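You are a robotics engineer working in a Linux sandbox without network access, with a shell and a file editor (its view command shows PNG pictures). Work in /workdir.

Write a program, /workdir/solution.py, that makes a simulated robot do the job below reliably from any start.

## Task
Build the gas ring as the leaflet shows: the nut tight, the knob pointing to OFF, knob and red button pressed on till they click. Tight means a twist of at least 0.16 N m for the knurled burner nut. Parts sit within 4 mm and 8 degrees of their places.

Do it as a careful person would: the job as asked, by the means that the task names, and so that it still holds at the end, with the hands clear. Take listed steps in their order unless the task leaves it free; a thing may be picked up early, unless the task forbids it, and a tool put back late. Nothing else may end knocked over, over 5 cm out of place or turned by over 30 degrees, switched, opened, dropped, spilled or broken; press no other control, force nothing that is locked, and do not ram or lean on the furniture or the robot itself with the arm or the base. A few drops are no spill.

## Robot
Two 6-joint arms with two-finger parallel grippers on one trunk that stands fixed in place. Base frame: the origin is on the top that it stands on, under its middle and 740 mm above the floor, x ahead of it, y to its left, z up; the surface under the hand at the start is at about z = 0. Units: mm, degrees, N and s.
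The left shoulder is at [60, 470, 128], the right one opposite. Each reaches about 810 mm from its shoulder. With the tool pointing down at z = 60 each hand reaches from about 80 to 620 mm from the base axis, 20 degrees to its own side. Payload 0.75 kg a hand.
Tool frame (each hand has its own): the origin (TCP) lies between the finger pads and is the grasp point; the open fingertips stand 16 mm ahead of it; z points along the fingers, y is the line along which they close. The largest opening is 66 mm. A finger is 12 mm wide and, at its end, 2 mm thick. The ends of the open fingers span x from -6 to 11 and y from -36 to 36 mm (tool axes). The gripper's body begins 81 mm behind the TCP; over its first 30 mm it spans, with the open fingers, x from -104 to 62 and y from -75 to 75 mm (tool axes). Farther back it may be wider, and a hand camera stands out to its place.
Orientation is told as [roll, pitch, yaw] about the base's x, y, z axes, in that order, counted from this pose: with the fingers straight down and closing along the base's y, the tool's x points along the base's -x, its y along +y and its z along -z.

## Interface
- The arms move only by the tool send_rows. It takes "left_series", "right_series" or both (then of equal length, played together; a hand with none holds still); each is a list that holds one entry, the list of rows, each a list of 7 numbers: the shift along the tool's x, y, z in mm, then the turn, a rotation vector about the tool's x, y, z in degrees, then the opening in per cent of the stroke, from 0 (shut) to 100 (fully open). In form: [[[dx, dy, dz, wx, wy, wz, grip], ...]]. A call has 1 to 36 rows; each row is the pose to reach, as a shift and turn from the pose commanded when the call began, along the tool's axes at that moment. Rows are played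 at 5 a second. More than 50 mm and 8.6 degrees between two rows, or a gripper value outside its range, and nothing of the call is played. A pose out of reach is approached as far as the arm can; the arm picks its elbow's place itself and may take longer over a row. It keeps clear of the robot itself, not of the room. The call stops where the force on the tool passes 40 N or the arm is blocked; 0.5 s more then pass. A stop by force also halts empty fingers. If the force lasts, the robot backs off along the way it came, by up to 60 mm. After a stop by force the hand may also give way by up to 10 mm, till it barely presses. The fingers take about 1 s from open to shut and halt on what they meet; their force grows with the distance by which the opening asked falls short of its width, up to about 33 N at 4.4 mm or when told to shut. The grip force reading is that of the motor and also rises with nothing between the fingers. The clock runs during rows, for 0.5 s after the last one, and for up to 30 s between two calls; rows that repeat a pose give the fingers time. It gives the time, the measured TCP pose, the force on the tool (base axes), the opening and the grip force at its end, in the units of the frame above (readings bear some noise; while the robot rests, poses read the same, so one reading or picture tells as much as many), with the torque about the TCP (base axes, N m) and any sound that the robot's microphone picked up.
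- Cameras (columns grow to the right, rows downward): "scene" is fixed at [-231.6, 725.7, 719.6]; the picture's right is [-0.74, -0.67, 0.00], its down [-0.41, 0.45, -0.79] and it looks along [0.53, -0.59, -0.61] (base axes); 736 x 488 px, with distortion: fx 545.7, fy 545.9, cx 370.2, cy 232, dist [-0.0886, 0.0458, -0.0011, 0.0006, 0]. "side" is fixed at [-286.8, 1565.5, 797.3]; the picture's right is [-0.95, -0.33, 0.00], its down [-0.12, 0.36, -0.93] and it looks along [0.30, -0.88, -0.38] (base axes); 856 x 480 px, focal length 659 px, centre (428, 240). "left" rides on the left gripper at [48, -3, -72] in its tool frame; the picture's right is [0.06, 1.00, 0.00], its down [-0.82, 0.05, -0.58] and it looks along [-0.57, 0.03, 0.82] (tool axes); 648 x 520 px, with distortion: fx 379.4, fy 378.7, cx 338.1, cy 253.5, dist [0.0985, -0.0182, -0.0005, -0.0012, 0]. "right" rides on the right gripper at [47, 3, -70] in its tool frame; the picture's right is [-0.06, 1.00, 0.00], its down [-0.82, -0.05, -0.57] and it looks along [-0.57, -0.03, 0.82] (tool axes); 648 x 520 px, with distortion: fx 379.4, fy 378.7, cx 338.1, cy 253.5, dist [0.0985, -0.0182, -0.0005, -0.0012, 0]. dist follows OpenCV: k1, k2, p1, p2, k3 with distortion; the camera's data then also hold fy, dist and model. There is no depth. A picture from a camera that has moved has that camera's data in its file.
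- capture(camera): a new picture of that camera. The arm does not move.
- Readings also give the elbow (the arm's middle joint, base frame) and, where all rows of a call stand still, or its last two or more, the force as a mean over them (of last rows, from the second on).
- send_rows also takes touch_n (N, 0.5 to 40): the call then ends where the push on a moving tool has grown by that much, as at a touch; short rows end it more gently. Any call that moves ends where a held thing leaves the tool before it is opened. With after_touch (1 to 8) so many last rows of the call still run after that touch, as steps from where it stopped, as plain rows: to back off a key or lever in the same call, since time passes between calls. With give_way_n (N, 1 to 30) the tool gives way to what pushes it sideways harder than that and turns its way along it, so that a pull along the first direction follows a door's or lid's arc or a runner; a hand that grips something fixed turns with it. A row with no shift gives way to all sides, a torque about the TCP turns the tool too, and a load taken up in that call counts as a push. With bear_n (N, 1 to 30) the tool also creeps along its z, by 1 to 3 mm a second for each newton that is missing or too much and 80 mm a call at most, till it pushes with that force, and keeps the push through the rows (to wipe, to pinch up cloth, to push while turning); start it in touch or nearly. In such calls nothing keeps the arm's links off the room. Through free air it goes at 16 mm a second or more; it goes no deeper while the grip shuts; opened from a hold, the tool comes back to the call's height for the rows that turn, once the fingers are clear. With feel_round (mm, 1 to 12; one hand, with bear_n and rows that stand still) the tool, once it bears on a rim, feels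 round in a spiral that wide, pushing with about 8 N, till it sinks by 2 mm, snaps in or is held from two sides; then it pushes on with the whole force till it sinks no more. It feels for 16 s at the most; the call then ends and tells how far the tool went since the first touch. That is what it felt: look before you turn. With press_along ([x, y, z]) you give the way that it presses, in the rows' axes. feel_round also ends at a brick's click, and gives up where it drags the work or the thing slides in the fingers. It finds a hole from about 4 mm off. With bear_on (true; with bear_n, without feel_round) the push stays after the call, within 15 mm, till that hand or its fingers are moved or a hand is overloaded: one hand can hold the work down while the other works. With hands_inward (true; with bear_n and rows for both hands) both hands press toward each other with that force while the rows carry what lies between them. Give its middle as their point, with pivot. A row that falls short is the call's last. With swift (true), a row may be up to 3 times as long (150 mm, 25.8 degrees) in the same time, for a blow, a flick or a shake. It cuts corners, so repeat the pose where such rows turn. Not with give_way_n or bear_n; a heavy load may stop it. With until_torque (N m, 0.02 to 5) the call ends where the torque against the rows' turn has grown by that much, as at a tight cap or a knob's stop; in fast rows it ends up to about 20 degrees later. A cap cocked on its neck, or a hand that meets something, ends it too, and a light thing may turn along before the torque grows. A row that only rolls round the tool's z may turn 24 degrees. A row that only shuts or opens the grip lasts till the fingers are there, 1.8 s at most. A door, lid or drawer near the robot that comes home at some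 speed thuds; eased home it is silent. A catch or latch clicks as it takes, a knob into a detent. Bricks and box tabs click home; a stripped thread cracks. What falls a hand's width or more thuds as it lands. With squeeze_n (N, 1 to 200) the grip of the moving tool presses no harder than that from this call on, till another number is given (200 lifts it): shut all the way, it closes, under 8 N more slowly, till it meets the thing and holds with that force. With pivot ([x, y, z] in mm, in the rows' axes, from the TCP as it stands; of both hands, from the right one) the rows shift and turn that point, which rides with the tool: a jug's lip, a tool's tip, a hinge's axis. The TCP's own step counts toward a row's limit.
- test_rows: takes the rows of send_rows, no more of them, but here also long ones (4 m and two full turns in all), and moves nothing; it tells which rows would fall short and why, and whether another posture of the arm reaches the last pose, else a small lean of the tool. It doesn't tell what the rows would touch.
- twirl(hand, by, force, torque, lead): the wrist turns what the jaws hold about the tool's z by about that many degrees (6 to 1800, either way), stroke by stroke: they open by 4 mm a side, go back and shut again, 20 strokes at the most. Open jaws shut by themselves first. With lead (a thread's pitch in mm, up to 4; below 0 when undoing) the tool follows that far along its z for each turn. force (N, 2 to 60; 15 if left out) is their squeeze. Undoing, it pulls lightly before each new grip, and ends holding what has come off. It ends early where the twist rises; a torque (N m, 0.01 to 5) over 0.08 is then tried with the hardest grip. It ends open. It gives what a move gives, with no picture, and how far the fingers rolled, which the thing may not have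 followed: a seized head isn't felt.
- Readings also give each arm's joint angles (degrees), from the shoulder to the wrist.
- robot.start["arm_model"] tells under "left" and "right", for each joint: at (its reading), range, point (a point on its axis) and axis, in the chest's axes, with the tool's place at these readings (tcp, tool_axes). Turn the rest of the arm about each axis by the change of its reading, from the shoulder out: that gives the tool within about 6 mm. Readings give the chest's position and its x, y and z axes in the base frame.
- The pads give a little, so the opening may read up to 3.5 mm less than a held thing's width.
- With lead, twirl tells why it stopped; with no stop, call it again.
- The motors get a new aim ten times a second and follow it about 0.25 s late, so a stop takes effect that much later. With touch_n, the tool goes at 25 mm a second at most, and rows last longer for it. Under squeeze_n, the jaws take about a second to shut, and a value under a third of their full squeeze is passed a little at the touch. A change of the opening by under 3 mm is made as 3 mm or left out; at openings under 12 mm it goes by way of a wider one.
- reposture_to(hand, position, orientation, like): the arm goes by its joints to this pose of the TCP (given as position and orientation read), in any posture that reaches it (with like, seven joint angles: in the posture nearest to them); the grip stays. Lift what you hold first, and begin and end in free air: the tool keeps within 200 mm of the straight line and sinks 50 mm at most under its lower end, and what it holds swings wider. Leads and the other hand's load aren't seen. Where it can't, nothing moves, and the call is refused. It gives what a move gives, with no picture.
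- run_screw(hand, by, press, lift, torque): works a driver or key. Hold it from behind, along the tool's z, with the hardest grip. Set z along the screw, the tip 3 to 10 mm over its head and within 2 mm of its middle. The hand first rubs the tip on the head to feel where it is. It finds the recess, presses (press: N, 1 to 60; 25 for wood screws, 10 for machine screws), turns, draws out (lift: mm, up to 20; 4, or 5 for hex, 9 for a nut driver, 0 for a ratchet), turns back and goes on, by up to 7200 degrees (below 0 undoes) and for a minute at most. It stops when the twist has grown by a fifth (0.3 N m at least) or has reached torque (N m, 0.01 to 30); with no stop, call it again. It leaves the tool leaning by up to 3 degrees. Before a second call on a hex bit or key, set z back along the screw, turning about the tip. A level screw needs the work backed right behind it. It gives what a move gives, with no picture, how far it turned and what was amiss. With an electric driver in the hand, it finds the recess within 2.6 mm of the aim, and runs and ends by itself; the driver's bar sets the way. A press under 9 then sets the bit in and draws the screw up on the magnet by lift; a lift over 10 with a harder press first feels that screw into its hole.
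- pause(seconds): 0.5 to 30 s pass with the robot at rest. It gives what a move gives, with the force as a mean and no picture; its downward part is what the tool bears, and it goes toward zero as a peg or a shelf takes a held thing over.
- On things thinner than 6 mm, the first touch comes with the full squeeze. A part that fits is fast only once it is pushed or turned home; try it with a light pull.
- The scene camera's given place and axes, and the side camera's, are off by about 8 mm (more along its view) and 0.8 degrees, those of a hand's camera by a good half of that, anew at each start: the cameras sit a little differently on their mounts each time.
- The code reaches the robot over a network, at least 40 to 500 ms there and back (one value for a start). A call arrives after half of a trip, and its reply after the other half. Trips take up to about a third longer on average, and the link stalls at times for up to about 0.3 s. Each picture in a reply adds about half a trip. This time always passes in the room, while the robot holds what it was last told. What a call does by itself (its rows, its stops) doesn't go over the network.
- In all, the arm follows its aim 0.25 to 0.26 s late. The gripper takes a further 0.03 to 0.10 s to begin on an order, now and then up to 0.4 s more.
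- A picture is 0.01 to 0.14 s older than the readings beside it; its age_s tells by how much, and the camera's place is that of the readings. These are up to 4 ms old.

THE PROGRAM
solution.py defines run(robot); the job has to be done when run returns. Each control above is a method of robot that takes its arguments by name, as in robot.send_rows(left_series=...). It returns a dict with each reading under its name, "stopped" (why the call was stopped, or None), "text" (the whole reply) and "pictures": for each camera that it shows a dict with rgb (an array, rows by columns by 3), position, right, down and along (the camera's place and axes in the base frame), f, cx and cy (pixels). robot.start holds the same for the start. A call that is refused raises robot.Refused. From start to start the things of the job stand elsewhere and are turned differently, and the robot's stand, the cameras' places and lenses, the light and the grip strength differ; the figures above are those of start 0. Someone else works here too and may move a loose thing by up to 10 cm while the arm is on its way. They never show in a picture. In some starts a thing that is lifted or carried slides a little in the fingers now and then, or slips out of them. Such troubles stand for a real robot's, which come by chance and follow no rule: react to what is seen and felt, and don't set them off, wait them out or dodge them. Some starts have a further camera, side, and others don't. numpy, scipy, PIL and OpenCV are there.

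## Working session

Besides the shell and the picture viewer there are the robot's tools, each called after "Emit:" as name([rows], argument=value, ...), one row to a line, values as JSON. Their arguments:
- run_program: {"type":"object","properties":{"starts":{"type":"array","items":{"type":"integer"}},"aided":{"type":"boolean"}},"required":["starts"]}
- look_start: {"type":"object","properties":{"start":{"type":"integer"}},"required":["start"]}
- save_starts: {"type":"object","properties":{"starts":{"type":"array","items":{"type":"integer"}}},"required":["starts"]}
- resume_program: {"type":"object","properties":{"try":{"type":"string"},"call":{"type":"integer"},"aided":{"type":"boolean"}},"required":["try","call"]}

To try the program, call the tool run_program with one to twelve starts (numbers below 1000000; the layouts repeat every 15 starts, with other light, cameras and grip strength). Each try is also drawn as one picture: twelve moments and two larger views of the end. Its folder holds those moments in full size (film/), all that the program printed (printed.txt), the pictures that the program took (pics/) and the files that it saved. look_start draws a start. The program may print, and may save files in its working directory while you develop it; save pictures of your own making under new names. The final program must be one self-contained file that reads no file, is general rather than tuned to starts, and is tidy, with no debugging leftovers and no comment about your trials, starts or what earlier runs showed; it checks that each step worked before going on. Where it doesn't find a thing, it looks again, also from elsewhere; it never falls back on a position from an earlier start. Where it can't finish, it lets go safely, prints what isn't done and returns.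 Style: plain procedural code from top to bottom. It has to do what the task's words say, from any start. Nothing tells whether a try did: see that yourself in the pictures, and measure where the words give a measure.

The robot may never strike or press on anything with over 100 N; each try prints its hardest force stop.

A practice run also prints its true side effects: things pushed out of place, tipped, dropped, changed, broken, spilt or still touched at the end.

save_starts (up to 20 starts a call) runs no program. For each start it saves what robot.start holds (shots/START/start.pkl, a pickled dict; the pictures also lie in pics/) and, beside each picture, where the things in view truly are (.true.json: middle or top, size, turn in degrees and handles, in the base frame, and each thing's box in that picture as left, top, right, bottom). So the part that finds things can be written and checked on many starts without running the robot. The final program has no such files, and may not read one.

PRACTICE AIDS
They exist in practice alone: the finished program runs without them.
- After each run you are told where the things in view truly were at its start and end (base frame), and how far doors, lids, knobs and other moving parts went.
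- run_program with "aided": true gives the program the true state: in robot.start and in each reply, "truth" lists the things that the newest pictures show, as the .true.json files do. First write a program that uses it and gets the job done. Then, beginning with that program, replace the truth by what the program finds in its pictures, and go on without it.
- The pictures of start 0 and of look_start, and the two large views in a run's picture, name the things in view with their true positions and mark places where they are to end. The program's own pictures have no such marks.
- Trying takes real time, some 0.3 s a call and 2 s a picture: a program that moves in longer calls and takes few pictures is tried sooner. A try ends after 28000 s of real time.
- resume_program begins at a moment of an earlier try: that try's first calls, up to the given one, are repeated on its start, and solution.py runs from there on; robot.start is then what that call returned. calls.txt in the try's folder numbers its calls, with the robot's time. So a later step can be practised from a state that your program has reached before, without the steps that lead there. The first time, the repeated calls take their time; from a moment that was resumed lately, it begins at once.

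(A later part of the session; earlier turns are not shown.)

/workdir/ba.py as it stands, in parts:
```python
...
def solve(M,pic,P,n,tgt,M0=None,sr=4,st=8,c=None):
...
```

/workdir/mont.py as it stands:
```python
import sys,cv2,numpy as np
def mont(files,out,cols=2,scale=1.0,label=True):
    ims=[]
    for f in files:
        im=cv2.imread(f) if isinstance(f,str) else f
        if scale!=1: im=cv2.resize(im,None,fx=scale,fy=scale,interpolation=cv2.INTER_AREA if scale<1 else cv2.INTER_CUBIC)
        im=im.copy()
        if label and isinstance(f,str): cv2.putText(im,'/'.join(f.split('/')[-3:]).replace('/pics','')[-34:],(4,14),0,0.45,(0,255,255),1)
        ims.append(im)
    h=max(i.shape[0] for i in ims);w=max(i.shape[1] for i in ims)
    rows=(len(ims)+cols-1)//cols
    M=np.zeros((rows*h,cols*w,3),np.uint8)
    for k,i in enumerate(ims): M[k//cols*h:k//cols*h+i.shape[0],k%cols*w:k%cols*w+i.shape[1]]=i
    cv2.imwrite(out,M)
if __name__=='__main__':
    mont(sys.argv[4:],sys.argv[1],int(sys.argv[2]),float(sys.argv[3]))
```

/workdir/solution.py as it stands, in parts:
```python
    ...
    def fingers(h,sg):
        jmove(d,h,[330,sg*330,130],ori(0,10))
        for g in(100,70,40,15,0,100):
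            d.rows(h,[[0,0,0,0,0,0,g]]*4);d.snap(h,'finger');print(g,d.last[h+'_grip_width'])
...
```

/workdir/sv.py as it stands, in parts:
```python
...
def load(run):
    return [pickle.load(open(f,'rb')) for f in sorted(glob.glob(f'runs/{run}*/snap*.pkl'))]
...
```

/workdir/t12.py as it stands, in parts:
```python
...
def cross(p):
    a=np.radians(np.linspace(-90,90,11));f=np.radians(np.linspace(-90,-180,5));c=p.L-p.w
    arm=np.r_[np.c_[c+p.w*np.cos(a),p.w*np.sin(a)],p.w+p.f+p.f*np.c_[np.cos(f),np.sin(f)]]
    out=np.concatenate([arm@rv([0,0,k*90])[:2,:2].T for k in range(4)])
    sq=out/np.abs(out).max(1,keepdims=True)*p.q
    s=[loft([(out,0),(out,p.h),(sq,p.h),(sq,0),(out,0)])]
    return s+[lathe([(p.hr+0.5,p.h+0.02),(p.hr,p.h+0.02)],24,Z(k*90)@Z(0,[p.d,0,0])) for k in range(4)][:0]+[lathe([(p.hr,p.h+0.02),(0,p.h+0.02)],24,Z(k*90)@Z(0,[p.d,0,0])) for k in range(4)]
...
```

View /workdir/v/a.png

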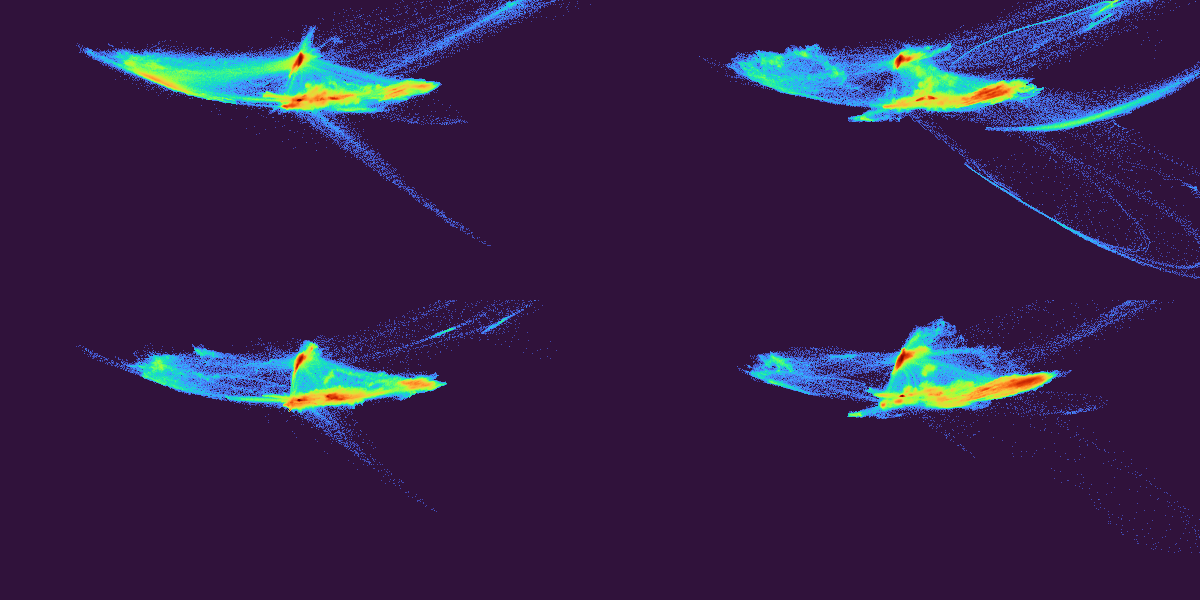

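```bash
mkdir -p /workdir/src /workdir/old; cd /workdir; mv t[0-9]*.py old/; cat > src/1_geometry.py <<'E'
"""Builds the gas ring as its leaflet shows.

The hand cameras are first calibrated against the stand, the mat and the fingers. Each part is then
found by its colour, measured by fitting its shape to the pictures, picked up, measured again in the
fingers and put in its place. Lengths are in mm, angles in degrees, poses are 4 x 4 matrices.
"""
import itertools
from types import SimpleNamespace

import cv2
import numpy as np
from numpy.linalg import inv, norm
from scipy.spatial.transform import Rotation

HANDS = ("left", "right")
job = SimpleNamespace()  # the robot and all that is known about it and the table; filled by begin()


# ---------------------------------------------------------------- geometry

def pose(shift=(0, 0, 0), turn=(0, 0, 0)):
    """Pose from a shift and a rotation vector."""
    T = np.eye(4)
    T[:3, :3] = cv2.Rodrigues(np.radians(np.array(turn, float)))[0]
    T[:3, 3] = shift
    return T


def yaw(angle, shift=(0, 0, 0)):
    return pose(shift, (0, 0, angle))


def pitch(angle, shift=(0, 0, 0)):
    return pose(shift, (0, angle, 0))


def rise(height):
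    return pose((0, 0, height))


def apply(T, points):
    return np.asarray(points, float) @ T[:3, :3].T + T[:3, 3]


def turn_of(T):
    return Rotation.from_matrix(T[:3, :3]).as_rotvec(degrees=True)


def nudge(T, step, about=(0, 0, 0)):
    """T shifted by step[:3] and turned by step[3:] about its own point `about`, along the outer axes."""
    centre = apply(T, about)
    return pose(centre + step[:3], step[3:]) @ pose(-centre) @ T


def step_between(A, B):
    """The step that nudges A into B."""
    return np.r_[B[:3, 3] - A[:3, 3], turn_of(B @ inv(A))]


def angle_between(a, b):
    return np.degrees(np.arctan2(norm(np.cross(a, b)), np.dot(a, b)))


def bearing(v):
    return np.degrees(np.arctan2(v[1], v[0]))


def heading(angle):
    return np.array([np.cos(np.radians(angle)), np.sin(np.radians(angle)), 0])


def project(lens, points):
    """Pixels of points given in the camera's axes."""
    depth = np.maximum(points[..., 2], 1.0)
    x, y = points[..., 0] / depth, points[..., 1] / depth
    k1, k2, p1, p2 = lens.dist[:4]
    r = np.minimum(x * x + y * y, 2.5)
    gain = 1 + k1 * r + k2 * r * r
    return np.stack([lens.fx * (x * gain + 2 * p1 * x * y + p2 * (r + 2 * x * x)) + lens.cx,
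                     lens.fy * (y * gain + p1 * (r + 2 * y * y) + 2 * p2 * x * y) + lens.cy], -1)


def on_plane(lens, camera, pixels, height):
    """Where the rays through these pixels meet a level plane; rays that miss it end far away."""
    matrix = np.array([[lens.fx, 0, lens.cx], [0, lens.fy, lens.cy], [0, 0, 1]])
    flat = cv2.undistortPoints(np.array(pixels, float).reshape(-1, 1, 2), matrix, lens.dist).reshape(-1, 2)
    rays = np.c_[flat, np.ones(len(flat))] @ camera[:3, :3].T
    return camera[:3, 3] + rays * ((height - camera[2, 3]) / np.minimum(rays[:, 2], -1e-3))[:, None]
E
cat > src/2_shapes.py <<'E'
# ---------------------------------------------------------------- shapes

def circle(radius, corners):
    angles = np.arange(corners) * 2 * np.pi / corners
    return max(radius, 1e-3) * np.c_[np.cos(angles), np.sin(angles)]


def rectangle(x0, x1, y0, y1):
    return np.array([[x0, y0], [x1, y0], [x1, y1], [x0, y1]], float)


def loft(colour, loops, T=np.eye(4)):
    """A solid through (outline, height) loops: outer walls run upward, inner walls downward."""
    vertices = np.concatenate([np.c_[loop, np.full(len(loop), z)] for loop, z in loops])
    n = len(loops[0][0])
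    i, j = np.arange(n), (np.arange(n) + 1) % n
    faces = np.concatenate([np.c_[i, j, j + n, i + n] + k * n for k in range(len(loops) - 1)])
    return colour, apply(T, vertices), faces


def lathe(colour, profile, corners=32, T=np.eye(4)):
    return loft(colour, [(circle(r, corners), z) for r, z in profile], T)


def prism(colour, outline, z0, z1, T=np.eye(4), top=None):
    top = outline if top is None else top
    ends = [loop.mean(0) + (loop - loop.mean(0)) * 1e-4 for loop in (outline, top)]
    return loft(colour, [(ends[0], z0), (outline, z0), (top, z1), (ends[1], z1)], T)


def block(colour, x0, x1, y0, y1, z0, z1, T=np.eye(4)):
    return prism(colour, rectangle(x0, x1, y0, y1), z0, z1, T)


def surface_points(quads, spacing=4.0):
    points = []
    for a, b, c, d in quads:
        s = np.linspace(0, 1, int(max(norm(b - a), norm(c - d)) / spacing) + 2)[:, None, None]
        t = np.linspace(0, 1, int(max(norm(d - a), norm(c - b)) / spacing) + 2)[None, :, None]
        points.append(((a + (b - a) * s) * (1 - t) + (d + (c - d) * s) * t).reshape(-1, 3))
    points = np.concatenate(points)
    return points[np.unique(np.round(points / spacing), axis=0, return_index=True)[1]]


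def shape(*solids):
    """Joins solids into a mesh with its edges and a cloud of points on its surface."""
    starts = np.cumsum([0] + [len(solid[1]) for solid in solids])
    vertices = np.concatenate([solid[1] for solid in solids])
    faces = np.concatenate([solid[2] + start for solid, start in zip(solids, starts)])
    colours = np.array([solid[0] for solid in solids for _ in solid[2]])
    quads = vertices[faces]
    normals = np.cross(quads[:, 2] - quads[:, 0], quads[:, 3] - quads[:, 1])
    normals /= norm(normals, axis=1, keepdims=True) + 1e-12
    owner = {(a, b): k for k, face in enumerate(faces) for a, b in zip(face, np.roll(face, -1))}
    edges = np.array([(a, b, k, owner.get((b, a), k)) for (a, b), k in owner.items()
                      if norm(vertices[a] - vertices[b]) > 0.05 and (a < b or (b, a) not in owner)])
    flatness = np.where(edges[:, 2] == edges[:, 3], 0, (normals[edges[:, 2]] * normals[edges[:, 3]]).sum(1))
    bent = flatness < 0.99999
    return SimpleNamespace(vertices=vertices, faces=faces, colours=colours, normals=normals, edges=edges[bent],
                           sharp=flatness[bent] < 0.82, cloud=surface_points(quads),
                           centre=(vertices.min(0) + vertices.max(0)) / 2)


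SOCKET_ANGLES = (45, 135, 225, 315)
KNOB_SPINDLE, BUTTON_SPINDLE = (-142.0, 0.0), (-142.0, -53.6)
SUPPORT_HOLDERS = [(113, -180 - 58 * k) for k in range(4)]
MAT_TOP = 8.0


def stand_solids():
    """The stand about the foot of its ring's axis, with the valve box toward -x."""
    solids = [lathe("blue", [(98.2, 56.3), (108, 56.3), (108, 72.1), (98.2, 72.1), (98.2, 56.3)], 72),
              lathe("blue", [(22.1, 8), (22.1, 30.2), (0, 30.2)], 24),
              lathe("blue", [(10.1, 15), (10.1, 120)], 16, pitch(-90, (0, 0, 19.8))),
              block("brass", -8.5, 8.5, -8.5, 8.5, 30.2, 53.1),
              lathe("other", [(2.9, 53.1), (2.9, 70), (0, 70)], 12),
              block("other", -162.5, -114.7, -76.6, 36.8, 0, 33.2),
              lathe("brass", [(5.3, 36.8), (5.3, 69.9), (0, 69.9)], 12, pose((-138.1, 0, 18), (-90, 0, 0)))]
    wall, hole = rectangle(107.9, 138.4, -9.7, 9.7), rectangle(112.8, 133.8, -4.95, 4.95)
    for angle in SOCKET_ANGLES:
        solids += [loft("blue", [(wall, 58.6), (wall, 80), (hole, 80), (hole, 58.6)], yaw(angle)),
                   block("blue", 104.7, 137.5, -9.6, 9.6, 0, 56.3, yaw(angle)),
                   block("blue", 15, 105.7, -6.6, 6.6, 9.2, 18.5, yaw(angle))]
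    for x, y in (KNOB_SPINDLE, BUTTON_SPINDLE):
        solids += [lathe("brass", [(8.1, 33.2), (8.1, 37.1), (0, 37.1)], 6, pose((x, y, 0))),
                   lathe("brass", [(2.8, 37.1), (2.8, 46.2), (0, 46.2)], 12, pose((x, y, 0)))]
    return solids


def cross_solids():
    tip = [38.3 * heading(0) + 13 * heading(a) for a in np.linspace(-90, 90, 11)]
    fillet = [(21, 21, 0) + 8 * heading(a) for a in np.linspace(-90, -180, 5)]
    outline = np.concatenate([apply(yaw(a), tip + fillet) for a in range(0, 360, 90)])[:, :2]
    square = 9.5 * outline / np.abs(outline).max(1, keepdims=True)
    body = loft("rust", [(outline, 0), (outline, 20), (square, 20), (square, 0), (outline, 0)])
    return [body] + [lathe("black", [(8.5, 20.05), (0, 20.05)], 24, pose(38 * heading(a))) for a in range(0, 360, 90)]


def finger_solids(width, base=False):
    """The fingers at an opening, in the tool's axes, with or without their bulky bases."""
    solids = []
    for side in (1, -1):
        def section(x0, x1, y0, y1):
            return rectangle(x0, x1, *sorted((side * (width / 2 + y0), side * (width / 2 + y1))))
        solids.append(prism("black", section(-19.4, 18.1, 5, 25.8), -34, 16, top=section(-1.35, 8.6, 0, 2)))
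        if base:
            solids.append(prism("black", section(-21, 36, 2, 42), -60, -35))
    return solids


STAND = shape(*stand_solids())
MAT = shape(block("mat", -150, 150, -400, 400, -MAT_TOP, 0))
RING = shape(lathe("steel", [(56, 0), (90, 0), (96, 24), (104, 24), (104, 26), (94, 26), (88, 3), (59, 3), (59, 20),
                             (56, 20), (56, 0)], 72))
CROSS = shape(*cross_solids())
NUT = shape(lathe("brass", [(3.2, 0), (14.2, 0), (14.2, 16), (3.2, 16), (3.2, 0)]))
HEAD = shape(lathe("black", [(0, 0), (7.7, 0), (7.7, 15)], 24),
             lathe("grey", [(7.7, 15), (15.2, 15), (15.2, 29), (12, 32.5), (7, 34), (0, 34)]))
SUPPORT = shape(block("black", -9.8, 9.8, -4.3, 4.3, 0, 27.7),
                prism("black", np.array([[-75.3, 36.6], [-9.8, 27.7], [9.8, 27.7], [9.8, 44], [-75.3, 44]]), -4.3, 4.3,
                      pose(turn=(90, 0, 0))))
KNOB = shape(lathe("white", [(0, 0), (15.5, 0), (14.6, 12.5), (0, 12.5)]),
             block("white", -14.8, 14.8, -5.7, 5.7, 12.5, 25.7),
             block("mark", 0.4, 13.4, -1.5, 1.5, 25.7, 25.8))
BUTTON = shape(lathe("red", [(0, 0), (9.5, 0), (8.9, 18.5), (0, 18.5)]))
E
cat > src/3_arms.py <<'E'
# ---------------------------------------------------------------- arms

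SHOULDER = {"left": np.array([60.0, 470, 128]), "right": np.array([60.0, -470, 128])}
UPPER_ARM, FOREARM, WRIST_TO_TCP = (60.0, 0, 300), 300.0, 199.7
JOINT_LOW, JOINT_HIGH = np.array([-165, -98, 26, -150, 10, -168]), np.array([165, 66, 172, 150, 121, 168])
FRICTION_PLAY = np.array([0.17, 0.75, 0.45, 0.15, 0.2, 0.2])  # how far each joint trails its command
FINGERS_DOWN = pitch(180)
STROKE = 66.0


def forward(hand, q):
    elbow = yaw(q[0], SHOULDER[hand]) @ pitch(q[1]) @ pitch(q[2], UPPER_ARM)
    return elbow @ yaw(q[3], (0, 0, FOREARM)) @ pitch(q[4]) @ yaw(q[5]) @ rise(WRIST_TO_TCP)


def joints_for(hand, T):
    """Joint angles for one tool pose or a stack of them; beyond its reach the elbow is stretched."""
    wrist = T[..., :3, 3] - T[..., :3, 2] * WRIST_TO_TCP - SHOULDER[hand]
    upper, crook = norm(UPPER_ARM), np.arctan2(UPPER_ARM[0], UPPER_ARM[2])
    waist = np.arctan2(wrist[..., 1], wrist[..., 0])
    bend = np.arccos(np.clip(((wrist ** 2).sum(-1) - upper ** 2 - FOREARM ** 2) / (2 * upper * FOREARM), -1, 1))
    lean = (np.arctan2(norm(wrist[..., :2], axis=-1), wrist[..., 2])
            - np.arctan2(FOREARM * np.sin(bend), upper + FOREARM * np.cos(bend)))
    forearm = Rotation.from_euler("ZY", np.stack([waist, lean + bend], -1)).as_matrix()
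    M = forearm.swapaxes(-1, -2) @ T[..., :3, :3]
    return np.degrees(np.stack([waist, lean - crook, bend + crook, np.arctan2(M[..., 1, 2], M[..., 0, 2]),
                                np.arccos(np.clip(M[..., 2, 2], -1, 1)), np.arctan2(M[..., 2, 1], -M[..., 2, 0])], -1))


def joint_room(hand, T):
    """Degrees left to the nearest joint limit at true tool poses; below zero they are out of reach."""
    q = joints_for(hand, T) - job.arms[hand].offsets
    return np.minimum(q - JOINT_LOW, JOINT_HIGH - q).min(-1)


def tool(hand):
    """Where the tool truly is."""
    arm = job.arms[hand]
    return forward(hand, arm.joints + arm.offsets)


def take_readings(reply):
    for hand, arm in job.arms.items():
        arm.read = pose(reply[hand + "_position"])
        arm.read[:3, :3] = Rotation.from_euler("xyz", reply[hand + "_orientation"], degrees=True).as_matrix()
        arm.read = arm.read @ FINGERS_DOWN
        arm.joints = joints_for(hand, arm.read)
        arm.width = reply[hand + "_grip_width"]
        arm.force = np.array(reply[hand + "_wrist_force"])
    return reply


def send(hand, commands, opening=None, **options):
    """Plays commanded joint angles as rows. Returns the reply, with `done` if all of them were played."""
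    arm = job.arms[hand]
    arm.opening = arm.opening if opening is None else float(np.clip(opening, 0, STROKE))
    for first in range(0, len(commands), 18):
        chunk = commands[first:first + 18]
        origin = inv(forward(hand, arm.command))
        steps = [origin @ forward(hand, q) for q in chunk]
        rows = [[*map(float, S[:3, 3]), *map(float, turn_of(S)), 100 * arm.opening / STROKE] for S in steps]
        reply = take_readings(job.robot.send_rows(**{hand + "_series": [rows]}, **options))
        reply["done"] = not reply["stopped"] and "out of reach" not in reply["text"]
        arm.command = chunk[-1] if reply["done"] else arm.joints
        if not reply["done"]:
            break
    return reply


def follow(hand, path, opening=None, lead=1.0, **options):
    """Moves through true joint angles. Each joint is commanded ahead by its play, the way it is to turn."""
    arm = job.arms[hand]
    lag = arm.command - arm.joints
    commands, last = [], arm.joints
    for q in np.array(path) - arm.offsets:
        way = np.clip((q - last) / 0.02, -1, 1)
        ahead = np.sign(way) * np.maximum(lead * arm.play, np.minimum(lag * np.sign(way), 1.5 * arm.play))
        lag = lag + np.abs(way) * (ahead - lag)
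        commands.append(q + lag)
        last = q
    return send(hand, commands + commands[-1:], opening, **options)


def line(hand, start, end, pace):
    """Joint angles along a straight line, at most `pace` mm apart."""
    step = step_between(start, end)
    count = int(max(norm(step[:3]) / pace, norm(step[3:]) / 6)) + 1
    return [joints_for(hand, nudge(start, step * (k + 1) / count)) for k in range(count)]


def move(hand, T, pace=20, opening=None, **options):
    return follow(hand, line(hand, tool(hand), T, pace), opening, **options)


def settle(hand, T, within=0.4, point=(0, 0, 0)):
    """Moves to T and corrects until a point of the tool is there."""
    for attempt in range(6):
        if norm(apply(tool(hand), point) - apply(T, point)) < within and norm(step_between(tool(hand), T)[3:]) < 0.5:
            return True
        if not move(hand, T, 10, lead=0.85)["done"]:
            return False
    return norm(apply(tool(hand), point) - apply(T, point)) < 4 * within


def grip(hand, opening, **options):
    """Opens or shuts the fingers and returns the width that they reach."""
    send(hand, [job.arms[hand].command] * 3, opening, **options)
    return job.arms[hand].width


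def swing(hand, start, end, floor):
    """Tool poses along a move by the joints that keeps the TCP above `floor`."""
    q0, q1 = joints_for(hand, start), joints_for(hand, end)
    for count in itertools.count(2):
        shares = np.linspace(0, 1, count + 1)
        poses = np.array([forward(hand, q0 + (q1 - q0) * s) for s in (shares + shares ** 2 * (3 - 2 * shares)) / 2])
        poses[:, 2, 3] = np.maximum(poses[:, 2, 3], floor)
        steps = np.array([step_between(A, B) for A, B in zip(poses, poses[1:])])
        if norm(steps[:, :3], axis=1).max() < 32 and norm(steps[:, 3:], axis=1).max() < 6.5:
            return poses[1:]
E
cat > src/4_vision.py <<'E'
# ---------------------------------------------------------------- pictures

# Each colour is one or more clusters of (warmth, greenness, brightness), measured from the mat's own colour.
COLOURS = {
    "mat": [((0.0, 0.0, 0.0), (0.05, 0.025, 0.35)), ((0.06, 0.02, -0.6), (0.08, 0.04, 0.4))],
    "wood": [((0.6, -0.11, 0.1), (0.13, 0.025, 0.4))],
    "blue": [((-0.8, -0.04, -0.7), (0.25, 0.05, 0.5))],
    "brass": [((1.2, 0.2, -0.4), (0.4, 0.12, 0.5))],
    "black": [((0.05, -0.15, -1.5), (0.15, 0.04, 0.4))],
    "steel": [((0.08, -0.14, 0.0), (0.12, 0.03, 0.7))],
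}
GROUNDS = ("mat", "wood", "blue", "brass", "black", "steel")


def tones_of(rgb):
    red, green, blue = cv2.split(np.log(cv2.GaussianBlur(rgb.astype(np.float32), (0, 0), 1.0) + 4))
    return cv2.merge([red - blue, green - (red + blue) / 2, (red + green + blue) / 3])


def mat_tone(tones):
    """The colour of the mat in a picture, or None if little of it shows."""
    sample = tones[::3, ::3].reshape(-1, 3)
    green = sample[(np.abs(sample[:, 0] - 0.1) < 0.25) & (np.abs(sample[:, 1] - 0.17) < 0.07) & (sample[:, 2] > 3.5)]
    return np.median(green, axis=0) if len(green) > 0.04 * len(sample) else None


def camera_of(shot):
    arm = job.arms[shot.hand]
    return forward(shot.hand, shot.joints + arm.offsets) @ arm.mount


def finger_mask(shot):
    mask = np.zeros(shot.image.shape[:2], np.uint8)
    to_camera = inv(job.arms[shot.hand].mount)
    for _, vertices, faces in finger_solids(shot.width, base=True):
        pixels = project(shot.lens, apply(to_camera, surface_points(vertices[faces], 8)))
        cv2.fillConvexPoly(mask, cv2.convexHull(np.clip(pixels, -3000, 3000).astype(np.int32)), 1)
    return cv2.dilate(mask, np.ones((7, 7), np.uint8)) > 0


def look(hand):
    arm = job.arms[hand]
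    picture = job.robot.capture(camera=hand)["pictures"][hand]
    lens = SimpleNamespace(fx=picture["f"], fy=picture.get("fy", picture["f"]), cx=picture["cx"], cy=picture["cy"],
                           dist=np.array(picture.get("dist", np.zeros(5)), float))
    if arm.mount is None:
        given = pose(picture["position"])
        given[:3, :3] = Rotation.from_matrix(np.c_[picture["right"], picture["down"], picture["along"]]).as_matrix()
        arm.mount = arm.given_mount = inv(arm.read) @ given
    tones = tones_of(picture["rgb"])
    tone = mat_tone(tones)
    if tone is not None:
        arm.tones.append(tone)
    shot = SimpleNamespace(hand=hand, lens=lens, joints=arm.joints, width=arm.width, maps={},
                           image=cv2.GaussianBlur(picture["rgb"].astype(np.float32), (0, 0), 0.6),
                           tones=tones - np.float32(np.median(arm.tones or [(0.08, 0.16, 4.7)], axis=0)))
    shot.blocked = finger_mask(shot)
    return shot


def density(shot, colour):
    return sum(np.exp(-0.5 * np.square((shot.tones - np.float32(mean)) / np.float32(spread)).sum(2))
               / np.float32(np.prod(spread) * len(COLOURS[colour])) for mean, spread in COLOURS[colour])


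def likeness(shot, colour):
    """For each pixel, from 0 to 1, how surely it shows this colour."""
    if colour not in shot.maps:
        if "all" not in shot.maps:
            shot.maps["all"] = sum(density(shot, ground) for ground in GROUNDS) + np.float32(1)
        own = density(shot, colour)
        shot.maps[colour] = own / (shot.maps["all"] + (0 if colour in GROUNDS else own))
    return shot.maps[colour]


def in_picture(shot, points):
    """Which points, given in the camera's axes, lie in the picture and not behind the fingers."""
    pixels = np.round(project(shot.lens, points)).astype(int)
    size = np.array(shot.blocked.shape[::-1])
    inside = (pixels > 3).all(1) & (pixels < size - 4).all(1) & (norm(points[:, :2], axis=1) < 1.3 * points[:, 2])
    inside[inside] = ~shot.blocked[pixels[inside, 1], pixels[inside, 0]]
    return inside


def hidden(mesh, M, points):
    """Which points lie behind a mesh; M and the points are in the camera's axes."""
    quads, normals = apply(M, mesh.vertices)[mesh.faces], mesh.normals @ M[:3, :3].T
    distance = (quads[:, 0] * normals).sum(1)
    facing = (distance < 0) & (quads[:, :, 2].min(1) > 5)
    quads, normals, distance = quads[facing], normals[facing], distance[facing]
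    ranges = norm(points, axis=1)
    rays = points / ranges[:, None]
    through = np.ones((len(points), len(quads)), bool)
    for k in range(4):
        through &= rays @ np.cross(quads[:, k], quads[:, (k + 1) % 4]).T <= 1e-9
    i, j = np.nonzero(through)
    behind = np.zeros(len(points), bool)
    behind[i[distance[j] / np.minimum((rays[i] * normals[j]).sum(1), -1e-9) < ranges[i] - 0.6]] = True
    return behind


def visible_edges(shot, mesh, M, screens=()):
    """Points along the edges of a mesh that show in the shot, with their pixels and outward normals."""
    vertices = apply(M, mesh.vertices)
    front = (vertices[mesh.faces[:, 0]] * (mesh.normals @ M[:3, :3].T)).sum(1) < 0
    a, b, face, twin = mesh.edges.T
    rim = front[face] != front[twin]
    shown = np.nonzero((rim | mesh.sharp & front[face]) & (np.maximum(vertices[a, 2], vertices[b, 2]) > 15))[0]
    ranges = np.maximum(norm(vertices[a[shown]] + vertices[b[shown]], axis=1) / 2, 40)
    lengths = norm(vertices[a[shown]] - vertices[b[shown]], axis=1) * shot.lens.fx / ranges
    ends = np.r_[0, np.cumsum(lengths)]
    along = np.arange(0.5, ends[-1], np.clip(ends[-1] / 900, 2.5, 7))
    k = np.searchsorted(ends, along) - 1
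    edge, share = shown[k], (along - ends[k]) / lengths[k]
    runs = mesh.vertices[b[edge]] - mesh.vertices[a[edge]]
    points = mesh.vertices[a[edge]] + runs * share[:, None]
    keep = in_picture(shot, apply(M, points))
    for screen, S in [(mesh, M), *screens]:
        keep[keep] = ~hidden(screen, S, apply(M, points[keep]))
    edge, points, runs = edge[keep], points[keep], runs[keep]
    pixels = project(shot.lens, apply(M, points))
    runs = project(shot.lens, apply(M, points + 0.1 * runs / norm(runs, axis=1, keepdims=True))) - pixels
    runs *= (np.where(front[face[edge]], 1, -1) / (norm(runs, axis=1) + 1e-9))[:, None]
    return SimpleNamespace(points=points, pixels=pixels, normals=np.c_[-runs[:, 1], runs[:, 0]], rim=rim[edge],
                           colours=mesh.colours[np.where(front[face[edge]], face[edge], twin[edge])])


def slopes(image, edges, reach):
    """How an image changes along the normals of edge points, at each half pixel within reach."""
    offsets = np.arange(-reach - 1.5, reach + 1.6, 0.5)
    total = 0
    for side in (-1.5, 0, 1.5):
        centres = edges.pixels + side * edges.normals[:, ::-1] * (1, -1)
        grid = (centres[:, None] + edges.normals[:, None] * offsets[:, None]).astype(np.float32)
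        total = total + cv2.remap(image, grid[..., 0], grid[..., 1], cv2.INTER_LINEAR, borderMode=cv2.BORDER_REPLICATE)
    return offsets[2:-2], (total[:, 4:] + total[:, 3:-1] - total[:, 1:-3] - total[:, :-4]) / 6


def match_edges(shot, mesh, M, reach, screens=()):
    """Finds the picture's edge near each edge point. A long reach takes only rims, by their colour."""
    edges = visible_edges(shot, mesh, M, screens)
    edges.found, edges.offsets = np.zeros(len(edges.points), bool), np.zeros(len(edges.points))
    if len(edges.points) == 0:
        return edges
    offsets, change = slopes(shot.image, edges, reach)
    strength = norm(change, axis=2)
    if reach > 6:
        strength[:] = 0
        for colour in set(edges.colours[edges.rim]) & set(COLOURS):
            own = edges.rim & (edges.colours == colour)
            strength[own] = -30 * slopes(likeness(shot, colour), edges, reach)[1][own]
    before, middle, after = strength[:, :-2], strength[:, 1:-1], strength[:, 2:]
    peaks = np.where((middle >= before) & (middle > after) & (middle > 4), middle, 0)
    best = (np.sqrt(peaks) * np.exp(-(offsets[1:-1] / reach) ** 2)).argmax(1)
    before, middle, after, peak = (v[np.arange(len(best)), best] for v in (before, middle, after, peaks))
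    edges.found = peak > 0
    edges.offsets = offsets[1:-1][best] + 0.25 * (before - after) / np.minimum(before - 2 * middle + after, -1e-6)
    return edges


def fit(terms, spread, reaches, start=None):
    """Fits meshes to pictures. Each term is (shot, mesh, place, screens): place(x) gives the mesh's pose in the
    camera's axes for the unknowns x, which are expected within `spread` of zero. Returns x and, for each term,
    the share of its edge points that meet an edge of the picture, and their number."""
    spread = np.array(spread, float)
    x = np.zeros(len(spread)) if start is None else np.array(start, float)
    for reach in reaches:
        rows, misses, weights, agreement = [], [], [], []
        for shot, mesh, place, screens in terms:
            M = place(x)
            edges = match_edges(shot, mesh, M, reach, screens)
            agreement.append((np.sum(edges.found & (np.abs(edges.offsets) < 1.2)) / max(len(edges.found), 1),
                              len(edges.found)))
            points, pixels, normals = (v[edges.found] for v in (edges.points, edges.pixels, edges.normals))
            moved = np.array([apply(place(x + step), points) for step in 0.01 * np.eye(len(x))])
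            rows.append(((project(shot.lens, moved) - pixels) * normals).sum(2).T / 0.01)
            misses.append(edges.offsets[edges.found])
            weights.append(np.full(len(points), min(0.4, 60 / max(len(points), 1)) * (3 / max(reach, 3))))
        rows, misses, weights = np.concatenate(rows), np.concatenate(misses), np.concatenate(weights)
        step = np.zeros(len(x))
        for scale in np.array([1, 0.5, 0.3, 0.25, 0.25, 0.25]) * reach:
            weighted = rows.T * (weights / (1 + ((rows @ step - misses) / scale) ** 2))
            step = np.linalg.solve(weighted @ rows + np.diag(spread ** -2), weighted @ misses - x / spread ** 2)
        x = x + step
    return x, np.array(agreement)


def match_colours(shot, mesh, T, span):
    """Slides the mesh's coloured silhouette over the picture by up to `span` pixels. Returns the pose at which
    it fits best, shifted on the level, and the area in square mm that speaks for it less that against it."""
    camera = camera_of(shot)
    M = inv(camera) @ T
    vertices = apply(M, mesh.vertices)
    pixels = np.clip(project(shot.lens, vertices), -300, np.array(shot.blocked.shape[::-1]) + 300)
    corner = np.floor(pixels.min(0))
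    size = (np.ceil((pixels.max(0) - corner) / 2) + 1).astype(int)
    names, labels = np.unique(mesh.colours, return_inverse=True)
    canvas = np.zeros(size[::-1], np.uint8)
    front = np.nonzero((vertices[mesh.faces[:, 0]] * (mesh.normals @ M[:3, :3].T)).sum(1) < 0)[0]
    polygons = np.round((pixels - corner) * 8).astype(np.int32)[mesh.faces]
    for k in sorted(front, key=lambda k: labels[k] != labels[0]):
        cv2.fillConvexPoly(canvas, polygons[k], int(labels[k]) + 1, shift=4)
    window = np.float32([[2, 0, corner[0] - span], [0, 2, corner[1] - span]])
    votes = 0
    for label, colour in enumerate(names):
        if colour in COLOURS:
            evidence = cv2.warpAffine(np.where(shot.blocked, np.float32(0), 2 * likeness(shot, colour) - 1), window,
                                      tuple(map(int, size + span)), flags=cv2.WARP_INVERSE_MAP)
            votes = votes + cv2.matchTemplate(evidence, np.float32(canvas == label + 1), cv2.TM_CCORR)
    shift = 2 * np.array(np.unravel_index(votes.argmax(), votes.shape))[::-1] - span
    centre = apply(T, mesh.centre)
    seen = on_plane(shot.lens, camera, project(shot.lens, apply(M, mesh.centre)) + shift, centre[2])[0]
    return pose(seen - centre) @ T, votes.max() * (2 * apply(M, mesh.centre)[2] / shot.lens.fx) ** 2
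E
cat > build.py <<'E'
import glob
open('/workdir/core.py','w').write('\n\n'.join(open(f).read() for f in sorted(glob.glob('/workdir/src/*.py'))))
E
python build.py; time python -c "
from core import *
print([len(m.cloud) for m in (STAND,MAT,RING,CROSS,HEAD)])
q=np.array([20,10,80,10,70,-30.]);print(joints_for('left',forward('left',q)))"
```

```text
[8451, 31506, 4588, 1048, 242]
[ 20.  10.  80.  10.  70. -30.]
real	0m0.966s
user	0m0.949s
sys	0m0.079s
```

```bash
cd /workdir; cat > src/6_survey.py <<'E'
# ---------------------------------------------------------------- calibration and survey

GRID = np.stack(np.meshgrid(np.arange(-150, 700, 3.0), np.arange(-680, 680, 3.0), indexing="ij"), -1)
SIGHT_LINE = pose((48, 0, -72)) @ pitch(-18)  # from the hand camera past the fingertips, in the tool's axes
ARM_SPREAD = [2.5, 1.2, 1.2, 4, 2.5, 4] + [4, 4, 8, 0.5, 0.5, 0.5]  # joint offsets, then the camera's seat
STAND_VIEWS = [(0, 300, -10, 22), (0, 280, 45, 25), (-110, 230, 60, 18), (-120, 190, 0, 18), (-80, 240, -60, 18),
               (0, 280, -50, 22), (0, 290, 0, 48)]  # (x on the stand, distance, bearing, slant)
TABLE_VIEWS = [(330, 200, 390, 0, 15), (450, 370, 400, 0, 15), (250, 430, 400, 0, 10), (110, 310, 390, 20, 8),
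               (150, 170, 380, 0, 12)]  # (x, y on the hand's own side, distance, bearing, slant)


def side_of(hand):
    return 1 if hand == "left" else -1


def viewpoint(hand, target, distance, turn=0.0, slant=18.0):
    """The tool pose whose camera looks at the target from a distance, slanted away from the shoulder."""
    facing = yaw(bearing(target - SHOULDER[hand]) + turn, target) @ pitch(-slant) @ FINGERS_DOWN
    return facing @ rise(-distance) @ inv(SIGHT_LINE)


def view(hand, target, distance, turn=0.0, slant=18.0):
    """Takes a picture of the target from the nearest viewpoint that can be reached, or returns None."""
    choices = itertools.product((0, 10, 20, -10, 30), (0, 25, -25, 50, -50), (0, -30, 40))
    for more_slant, more_turn, farther in sorted(choices, key=lambda c: norm(np.array(c) / (10, 25, 30))):
        T = viewpoint(hand, np.array(target, float), distance + farther, turn + more_turn, slant + more_slant)
        if joint_room(hand, T) > 0 and clearance(T, job.arms[hand].opening, obstacles(hand)) > 15 and travel(hand, T):
            return look(hand)
    return None


def top_view(shots, colour, height):
    """A map over GRID of how surely the level plane at that height has the colour; NaN where no shot sees it."""
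    points = np.concatenate([GRID, np.full(GRID.shape[:2] + (1,), height)], -1).reshape(-1, 3)
    total, weights = np.zeros(len(points)), np.zeros(len(points))
    for shot in shots:
        local = apply(inv(camera_of(shot)), points)
        seen = in_picture(shot, local)
        column, row = np.round(project(shot.lens, local[seen])).astype(int).T
        weight = (300 / norm(local[seen], axis=1)) ** 4
        total[seen] += weight * likeness(shot, colour)[row, column]
        weights[seen] += weight
    return np.where(weights > 0.02, total / (weights + 1e-9), np.nan).reshape(GRID.shape[:2])


def patches(mask, join=1):
    """The connected patches of a mask over GRID as arrays of points, largest first."""
    count, labels = cv2.connectedComponents(cv2.dilate(np.uint8(mask), np.ones((join, join), np.uint8)))
    return sorted((GRID[mask & (labels == k)] for k in range(1, count)), key=len, reverse=True)


def sight_stand(shot, guesses):
    """The stand's pose in the camera's axes, searched around the guesses, or None."""
    T = max((match_colours(shot, STAND, guess, 90) for guess in guesses), key=lambda found: found[1])[0]
    to_camera = inv(camera_of(shot))
    best = (0.55, None)
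    for turn in (0, 4, -4):
        def place(x):
            return to_camera @ nudge(T @ yaw(turn), x, (0, 0, 50))
        x, agreement = fit([(shot, STAND, place, ())], [15, 15, 15, 5, 5, 5], (24, 16, 12, 8, 8, 5, 4, 3, 3))
        if agreement[0, 0] > best[0] and agreement[0, 1] > 150:
            best = (agreement[0, 0], place(x))
        if best[0] > 0.72:
            break
    return best[1]


def find_stand(hand):
    """Looks over the table until the stand is found. Returns the shot and the stand's pose in its camera's axes."""
    for x, y, turn in [(290, 30, 0), (290, 30, 30), (300, 200, 0), (420, 50, 0), (170, 50, 0), (300, -120, 0)]:
        shot = view(hand, (x, side_of(hand) * y, 60), 380, side_of(hand) * turn, 25)
        blue = patches(top_view([shot], "blue", 60) > 0.5, 3) if shot else []
        if blue and len(blue[0]) > 500:
            centre = np.r_[cv2.minEnclosingCircle(np.float32(blue[0]))[0], MAT_TOP]
            M = sight_stand(shot, [yaw(angle, centre) for angle in range(0, 360, 10)])
            if M is not None:
                return shot, M
    raise Unfinished("the stand was not found")


def adopt(x):
    """Takes x as the calibration: both arms' errors, then the places of the stand and the mat."""
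    for arm, errors in zip(job.arms.values(), x[:24].reshape(2, 12)):
        arm.offsets, arm.mount = errors[:6], arm.given_mount @ pose(errors[6:9], errors[9:])
    job.stand, job.mat = (yaw(angle, (px, py, MAT_TOP)) for px, py, angle in x[24:].reshape(2, 3))


def calibrate():
    """Finds the errors of the arms' readings and of the cameras' seats, and where the stand and the mat are."""
    x, spread = np.zeros(30), np.array(ARM_SPREAD * 2 + [1e4] * 6)
    sightings, shots = [], []

    def misses(x):
        adopt(x)
        steps = [step_between(M @ rise(150), inv(camera_of(shot)) @ job.stand @ rise(150)) for shot, M in sightings]
        return np.r_[np.ravel(np.array(steps) / (0.7, 0.7, 0.7, 0.2, 0.2, 0.2)), x / spread]

    def placing(shot, name):
        def place(step):
            adopt(x + step)
            return inv(camera_of(shot)) @ getattr(job, name) if name else inv(job.arms[shot.hand].mount)
        return place

    for hand in HANDS:
        sightings.append(find_stand(hand))
        if len(sightings) == 1:
            first = camera_of(sightings[0][0]) @ sightings[0][1]
            x[24:27] = *first[:2, 3], bearing(first[:3, 0])
        for along, distance, turn, slant in STAND_VIEWS:
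            x = least_squares(misses, x, loss="soft_l1", f_scale=2, x_scale=np.minimum(spread, 5), max_nfev=8).x
            adopt(x)
            shot = view(hand, apply(job.stand, (along, 0, 45)), distance, side_of(hand) * turn, slant)
            M = sight_stand(shot, [job.stand]) if shot else None
            if M is not None:
                sightings.append((shot, M))
        if sum(shot.hand == hand for shot, _ in sightings) < 4:
            raise Unfinished(f"the {hand} camera could not be calibrated")
        shots += survey(hand)
    x = least_squares(misses, x, loss="soft_l1", f_scale=2, x_scale=np.minimum(spread, 5), max_nfev=20).x
    adopt(x)
    shots += [shot for shot, _ in sightings]
    middle, size, angle = cv2.minAreaRect(np.float32(patches(top_view(shots, "mat", MAT_TOP) > 0.6, 2)[0]))
    x[27:] = *middle, (angle + (0 if size[0] < size[1] else 90) + 90) % 180 - 90
    adopt(x)
    terms = [(shot, STAND, placing(shot, "stand"), ()) for shot, _ in sightings]
    terms += [(shot, MAT, placing(shot, "mat"), [(STAND, inv(camera_of(shot)) @ job.stand)]) for shot in shots]
    for hand in HANDS:
        for shot in [shot for shot in shots if shot.hand == hand][:3]:
            bare = SimpleNamespace(**{**vars(shot), "blocked": np.zeros_like(shot.blocked)})
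            terms.append((bare, shape(*finger_solids(shot.width)), placing(shot, None), ()))
    step, agreement = fit(terms, spread, (16, 10, 6, 4, 3, 2))
    adopt(x + step)
    job.debug = (x, step, agreement, terms)
    return shots


def survey(hand):
    shots = [view(hand, (x, side_of(hand) * y, 10), distance, side_of(hand) * turn, slant)
             for x, y, distance, turn, slant in TABLE_VIEWS]
    return [shot for shot in shots if shot]
E
cat > src/5_room.py <<'E'
# ---------------------------------------------------------------- keeping clear

class Unfinished(Exception):
    """The job cannot go on."""


def column(x, y, radius, height):
    return shape(lathe("other", [(radius, 0), (radius, height), (0, height)], 24, pose((x, y, 0)))).cloud[::5]


ROBOT = np.concatenate([column(0, 0, 50, 450)] + [column(x, y, 95, 25) for x, y, _ in SHOULDER.values()]
                       + [column(x, y, 65, 150) for x, y, _ in SHOULDER.values()])
BODY_CORNERS = np.array(list(itertools.product((-104, 66), (-75, 75), (-81, -200))), float)


def obstacles(hand, but=None):
    """Points on everything that stands on the table."""
    return np.concatenate([ROBOT] + ([apply(job.stand, STAND.cloud)] if job.stand is not None else []))


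def clearance(T, opening, cloud, floor=MAT_TOP):
    """About how far the hand at pose T stays from the cloud's points and from the table, up to 40 mm."""
    x, y, z = apply(inv(T), cloud[np.abs(cloud - apply(T, (0, 0, -80))).max(1) < 210]).T
    y, back = np.abs(y), np.clip((16 - z) / 50, 0, 1)
    half = opening / 2
    finger = np.maximum.reduce([z - 16, -36 - z, 0.93 * (-1.4 - 18 * back - x), x - 8.6 - 9.5 * back,
                                half + 5 * back - y, 0.9 * (y - half - 2 - 24 * back)])
    base = np.maximum.reduce([z + 34, -81 - z, -21 - x, x - 36, y - half - 42])
    camera = np.maximum.reduce([z + 58, -110 - z, 30 - x, x - 70, y - 25])
    body = np.maximum.reduce([z + 81, -200 - z, -104 - x, x - 62, y - 75])
    tips = [(a, b, 16) for a in (-1.4, 8.6) for b in (-half - 2, half + 2)]
    lowest = apply(T, np.r_[BODY_CORNERS, tips, [(70, 0, -58)]])[:, 2].min() - floor
    return min(np.minimum.reduce([finger, base, camera, body]).min(initial=40), lowest)


def park(hand):
    travel(hand, yaw(-20 * side_of(hand), (290, side_of(hand) * 480, 240)) @ FINGERS_DOWN, parking=True)


def travel(hand, T, parking=False):
    """Takes the hand to T by a way that is clear."""
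    if not parking and job.active != hand:
        park(HANDS[1 - HANDS.index(hand)])
        job.active = hand
    start = tool(hand)
    poses = swing(hand, start, T, min(start[2, 3], T[2, 3]))
    return follow(hand, joints_for(hand, poses))["done"]
E
sed -i 's/^from scipy.spatial.transform import Rotation/from scipy.optimize import least_squares\nfrom scipy.spatial.transform import Rotation/' src/1_geometry.py
cat > src/9_run.py <<'E'
# ---------------------------------------------------------------- the job

def begin(robot):
    vars(job).clear()
    job.robot, job.active, job.stand, job.mat = robot, None, None, None
    job.arms = {hand: SimpleNamespace(offsets=np.zeros(6), play=FRICTION_PLAY, opening=STROKE, mount=None, tones=[])
                for hand in HANDS}
    take_readings(robot.start)
    for hand, arm in job.arms.items():
        arm.command = arm.joints
        look(hand)
E
cat > harness.py <<'E'
"dev only: records what the program sees"
import pickle,time,sys,numpy as np,cv2,traceback
import core
from core import job
np.set_printoptions(precision=2,suppress=True,linewidth=200)
class Proxy:
    def __init__(s,robot):
        s.r=robot;s.start=robot.start;s.Refused=robot.Refused;s.calls=0;s.truth={};s.log=[];s.note(robot.start)
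    def note(s,r):
        t=r.get('truth')
        if t:
            for th in (t if isinstance(t,list) else t.get('things',[])): s.truth.setdefault(th['name'],[]).append((s.calls,th))
    def __getattr__(s,n):
        def f(**kw):
            r=getattr(s.r,n)(**kw);s.calls+=1;s.note(r)
            if n!='capture':
                known=('clock','left_','right_','chest','left joints','right joints')
                ex=[l for l in r['text'].split('\n') if l.strip() and not l.startswith(known)]
                if ex and n!='test_rows': print(f'   [{s.calls} {n}]',' | '.join(ex)[:400])
                s.log.append((s.calls,n,kw,{k:v for k,v in r.items() if k!='pictures'}))
            else: s.last_capture=r
            return r
        return f
_look=core.look;SH=[]
def look(hand):
    shot=_look(hand);shot.n=len(SH);shot.call=job.robot.calls;r=job.robot.last_capture
    SH.append(dict(hand=hand,lens=shot.lens,joints=shot.joints,width=shot.width,call=shot.call,tag=getattr(job,'tag',''),truth=r.get('truth'),
        tone=np.median(job.arms[hand].tones or [(0.08,0.16,4.7)],axis=0),offsets=job.arms[hand].offsets,mount=job.arms[hand].mount,
        png=cv2.imencode('.png',r['pictures'][hand]['rgb'][...,::-1])[1]))
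    return shot
core.look=look
def state(): return {k:v for k,v in vars(job).items() if k not in('robot','debug','shots')}
def finish():
    pickle.dump(dict(shots=SH,state=state(),log=job.robot.log,truth=job.robot.truth),open('rec.pkl','wb'))
def wrap(fn):
    def run(robot):
        t=time.process_time()
        try: fn(Proxy(robot))
        except Exception: traceback.print_exc(file=sys.stdout)
        print('cpu',round(time.process_time()-t),'calls',job.robot.calls,'shots',len(SH));finish()
    return run
E
cat > solution.py <<'E'
import sys; sys.path.insert(0,'/workdir')
from harness import *
from core import *
def main(robot):
    begin(robot)
    shots=calibrate()
    x,step,ag,terms=job.debug
    print((x+step)[:24].reshape(2,12),(x+step)[24:]);print(step[:24].reshape(2,12),step[24:]);print(ag.T)
    print(robot.truth['gas ring stand'][0],robot.truth.get('mat board'))
run=wrap(main)
E
python build.py; python -c "import solution"
```

```text
(no output)
```

Emit:
run_program(starts=[2], aided=true)

```text
start 2: the program ran to its end; ended at 83 s after 56 calls; force stops 0; side effects: none; picture: runs/008_start2/film.png
truly, at the start (base frame, mm): gas ring stand middle [302.0, 20.0, 48.0], turned -90.0 degrees; steel drip ring middle [342.0, 285.0, 21.0], turned -90.0 degrees; burner cross middle [177.0, -168.0, 18.0], turned 68.0 degrees; burner head middle [191.0, -400.0, 17.0], turned -58.0 degrees; burner head middle [262.0, -275.0, 25.0], turned -90.0 degrees; burner head middle [147.0, -286.0, 17.0], turned -8.0 degrees; burner head middle [446.0, -403.0, 17.0], turned -122.0 degrees; pan support middle [388.0, -160.0, 28.0], turned 0.0 degrees; pan support middle [388.0, -218.0, 29.0], turned 0.0 degrees; pan support middle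 [388.0, -276.0, 29.0], turned 0.0 degrees; pan support middle [388.0, -334.0, 29.0], turned 0.0 degrees; knurled burner nut middle [172.0, 189.0, 16.0], turned 87.0 degrees; gas knob middle [81.0, 304.0, 13.0], turned -20.0 degrees; igniter button middle [189.0, 282.0, 18.0], turned -90.0 degrees; green parts board middle [307.0, 20.0, 14.0], turned -90.0 degrees; gas ring leaflet middle [577.0, 26.0, 133.0], turned -91.0 degrees
truly, at the end (base frame, mm): gas ring stand middle [302.0, 20.0, 48.0], turned -90.0 degrees; steel drip ring middle [342.0, 285.0, 21.0], turned -90.0 degrees; burner cross middle [177.0, -168.0, 18.0], turned 68.0 degrees; burner head middle [191.0, -400.0, 17.0], turned -58.0 degrees; burner head middle [262.0, -275.0, 25.0], turned -90.0 degrees; burner head middle [147.0, -286.0, 17.0], turned -8.0 degrees; burner head middle [446.0, -403.0, 17.0], turned -122.0 degrees; pan support middle [388.0, -160.0, 28.0], turned 0.0 degrees; pan support middle [388.0, -218.0, 29.0], turned 0.0 degrees; pan support middle [388.0, -276.0, 29.0], turned 0.0 degrees; pan support middle [388.0, -334.0, 29.0], turned 0.0 degrees; knurled burner nut middle [172.0, 189.0, 16.0], turned 87.0 degrees; gas knob middle [81.0, 304.0, 13.0], turned -20.0 degrees; igniter button middle [189.0, 282.0, 18.0], turned -90.0 degrees; green parts board middle [307.0, 20.0, 14.0], turned -90.0 degrees
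[[-1.44  0.14 -0.17  3.3  -2.66  0.28  0.28  3.09 -5.44 -0.45 -0.08 -0.04]
 [-1.1  -0.14 -0.07  1.44 -0.09 -1.2  -1.18  4.68  2.38 -0.09  0.33  0.43]] [336.22  18.64  -0.53 314.45  19.06  -0.53]
[[ 0.04  0.14 -0.11  0.15 -0.01 -0.07  0.48  0.85 -0.82  0.05 -0.08 -0.04]
 [-0.09  0.03 -0.01 -0.1  -0.03 -0.45 -0.09  0.43 -0.34 -0.03 -0.07  0.16]] [1.48 0.04 0.13 1.79 0.24 0.19]
[[  0.92   0.87   0.88   0.77   0.82   0.89   0.87   0.83   0.87   0.87   0.9    0.77   0.86   0.85   0.87   0.81   0.64   0.99   0.89   0.8    0.81   0.74   0.98   0.74   0.8    0.85   0.79   0.68
    0.62   0.92   0.65   0.82   0.76   0.67   0.8    0.8    0.53   0.93   0.79   0.93   0.83   0.69   0.62   0.64   0.62   0.68   0.68   0.68]
 [704.   784.   686.   981.   706.   653.   722.   799.   766.   703.   657.   983.   612.   662.   764.   792.   265.    99.   352.   502.   579.   227.   130.   325.   469.   596.   244.   211.
   94.   225.   397.   209.   273.   307.   256.   216.    93.   150.   384.   214.   229.   261.   685.   685.   685.   614.   614.   614.  ]]
(0, {'name': 'gas ring stand', 'centre': [302.0, 20.0, 48.0], 'size': [216.0, 271.0, 80.0], 'yaw': -90.0, 'tilt': 0, 'foot_top_z': [8.0, 88.0]}) None
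cpu 15 calls 56 shots 28
```

```bash
cd /workdir; export OMP_NUM_THREADS=1; cat > off.py <<'E'
"dev only: offline access to recorded runs"
import pickle,glob,sys,cv2,numpy as np
import core
from core import *
from mont import mont
np.set_printoptions(precision=2,suppress=True,linewidth=220)
def rec(run):
    R=pickle.load(open(sorted(glob.glob(f'/workdir/runs/{run}*/rec.pkl'))[-1],'rb'));vars(job).clear();vars(job).update(R['state']);return R
def shot(R,i):
    s=R['shots'][i];rgb=cv2.imdecode(s['png'],1)[...,::-1].copy()
    o=SimpleNamespace(hand=s['hand'],lens=s['lens'],joints=s['joints'],width=s['width'],maps={},rgb=rgb,n=i,tag=s['tag'],truth=s['truth'],call=s['call'],
        image=cv2.GaussianBlur(rgb.astype(np.float32),(0,0),0.6),tones=tones_of(rgb)-np.float32(s['tone']))
    o.blocked=finger_mask(o);return o
def canvas(s,box=None,size=None,gain=1.0,mask=False):
    im=np.ascontiguousarray(s.rgb[...,::-1])
    if gain!=1: im=(255*(im/255.)**(1/gain)).astype(np.uint8)
    if mask: cv2.drawContours(im,cv2.findContours(s.blocked.astype(np.uint8),1,1)[0],-1,(255,0,255),1)
    x0,y0,w,h=box or (0,0,648,520);k=(size or w)/w
    im=cv2.warpAffine(im,np.array([[k,0,(0.5-x0)*k-0.5],[0,k,(0.5-y0)*k-0.5]]),(int(w*k),int(h*k)),flags=cv2.INTER_CUBIC if k>=1 else cv2.INTER_LINEAR)
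    cv2.putText(im,f'{s.n} {s.tag}',(3,im.shape[0]-4),0,0.45,(0,255,255),1)
    return SimpleNamespace(im=im,k=k,o=np.array([x0,y0]),s=s)
def around(s,mesh,M,pad=1.25):
    u=np.clip(project(s.lens,apply(M,mesh.vertices)),0,(648,520));c=(u.max(0)+u.min(0))/2;w=max((u.max(0)-u.min(0)).max()*pad,30);return (*(c-w/2),w,w)
def draw(c,mesh,M,col=(0,255,255),screens=(),every=1):
    e=visible_edges(c.s,mesh,M,screens)
    for x,y in ((e.pixels-c.o+0.5)*c.k-0.5)[::every]: cv2.circle(c.im,(int(x*16),int(y*16)),7,col,-1,cv2.LINE_AA,4)
    return c
E
cat > t1.py <<'E'
from off import *
R=rec('008');ims=[]
for i in (2,5,10,11,12,13,14,23,24,25,26,27):
    s=shot(R,i);c=canvas(s,size=486,mask=True);C=inv(camera_of(s))
    draw(c,STAND,C@job.stand);draw(c,MAT,C@job.mat,(0,0,255));ims.append(c.im)
mont(ims,'v/a.png',4)
E
python t1.py
```

```text
(no output)
```

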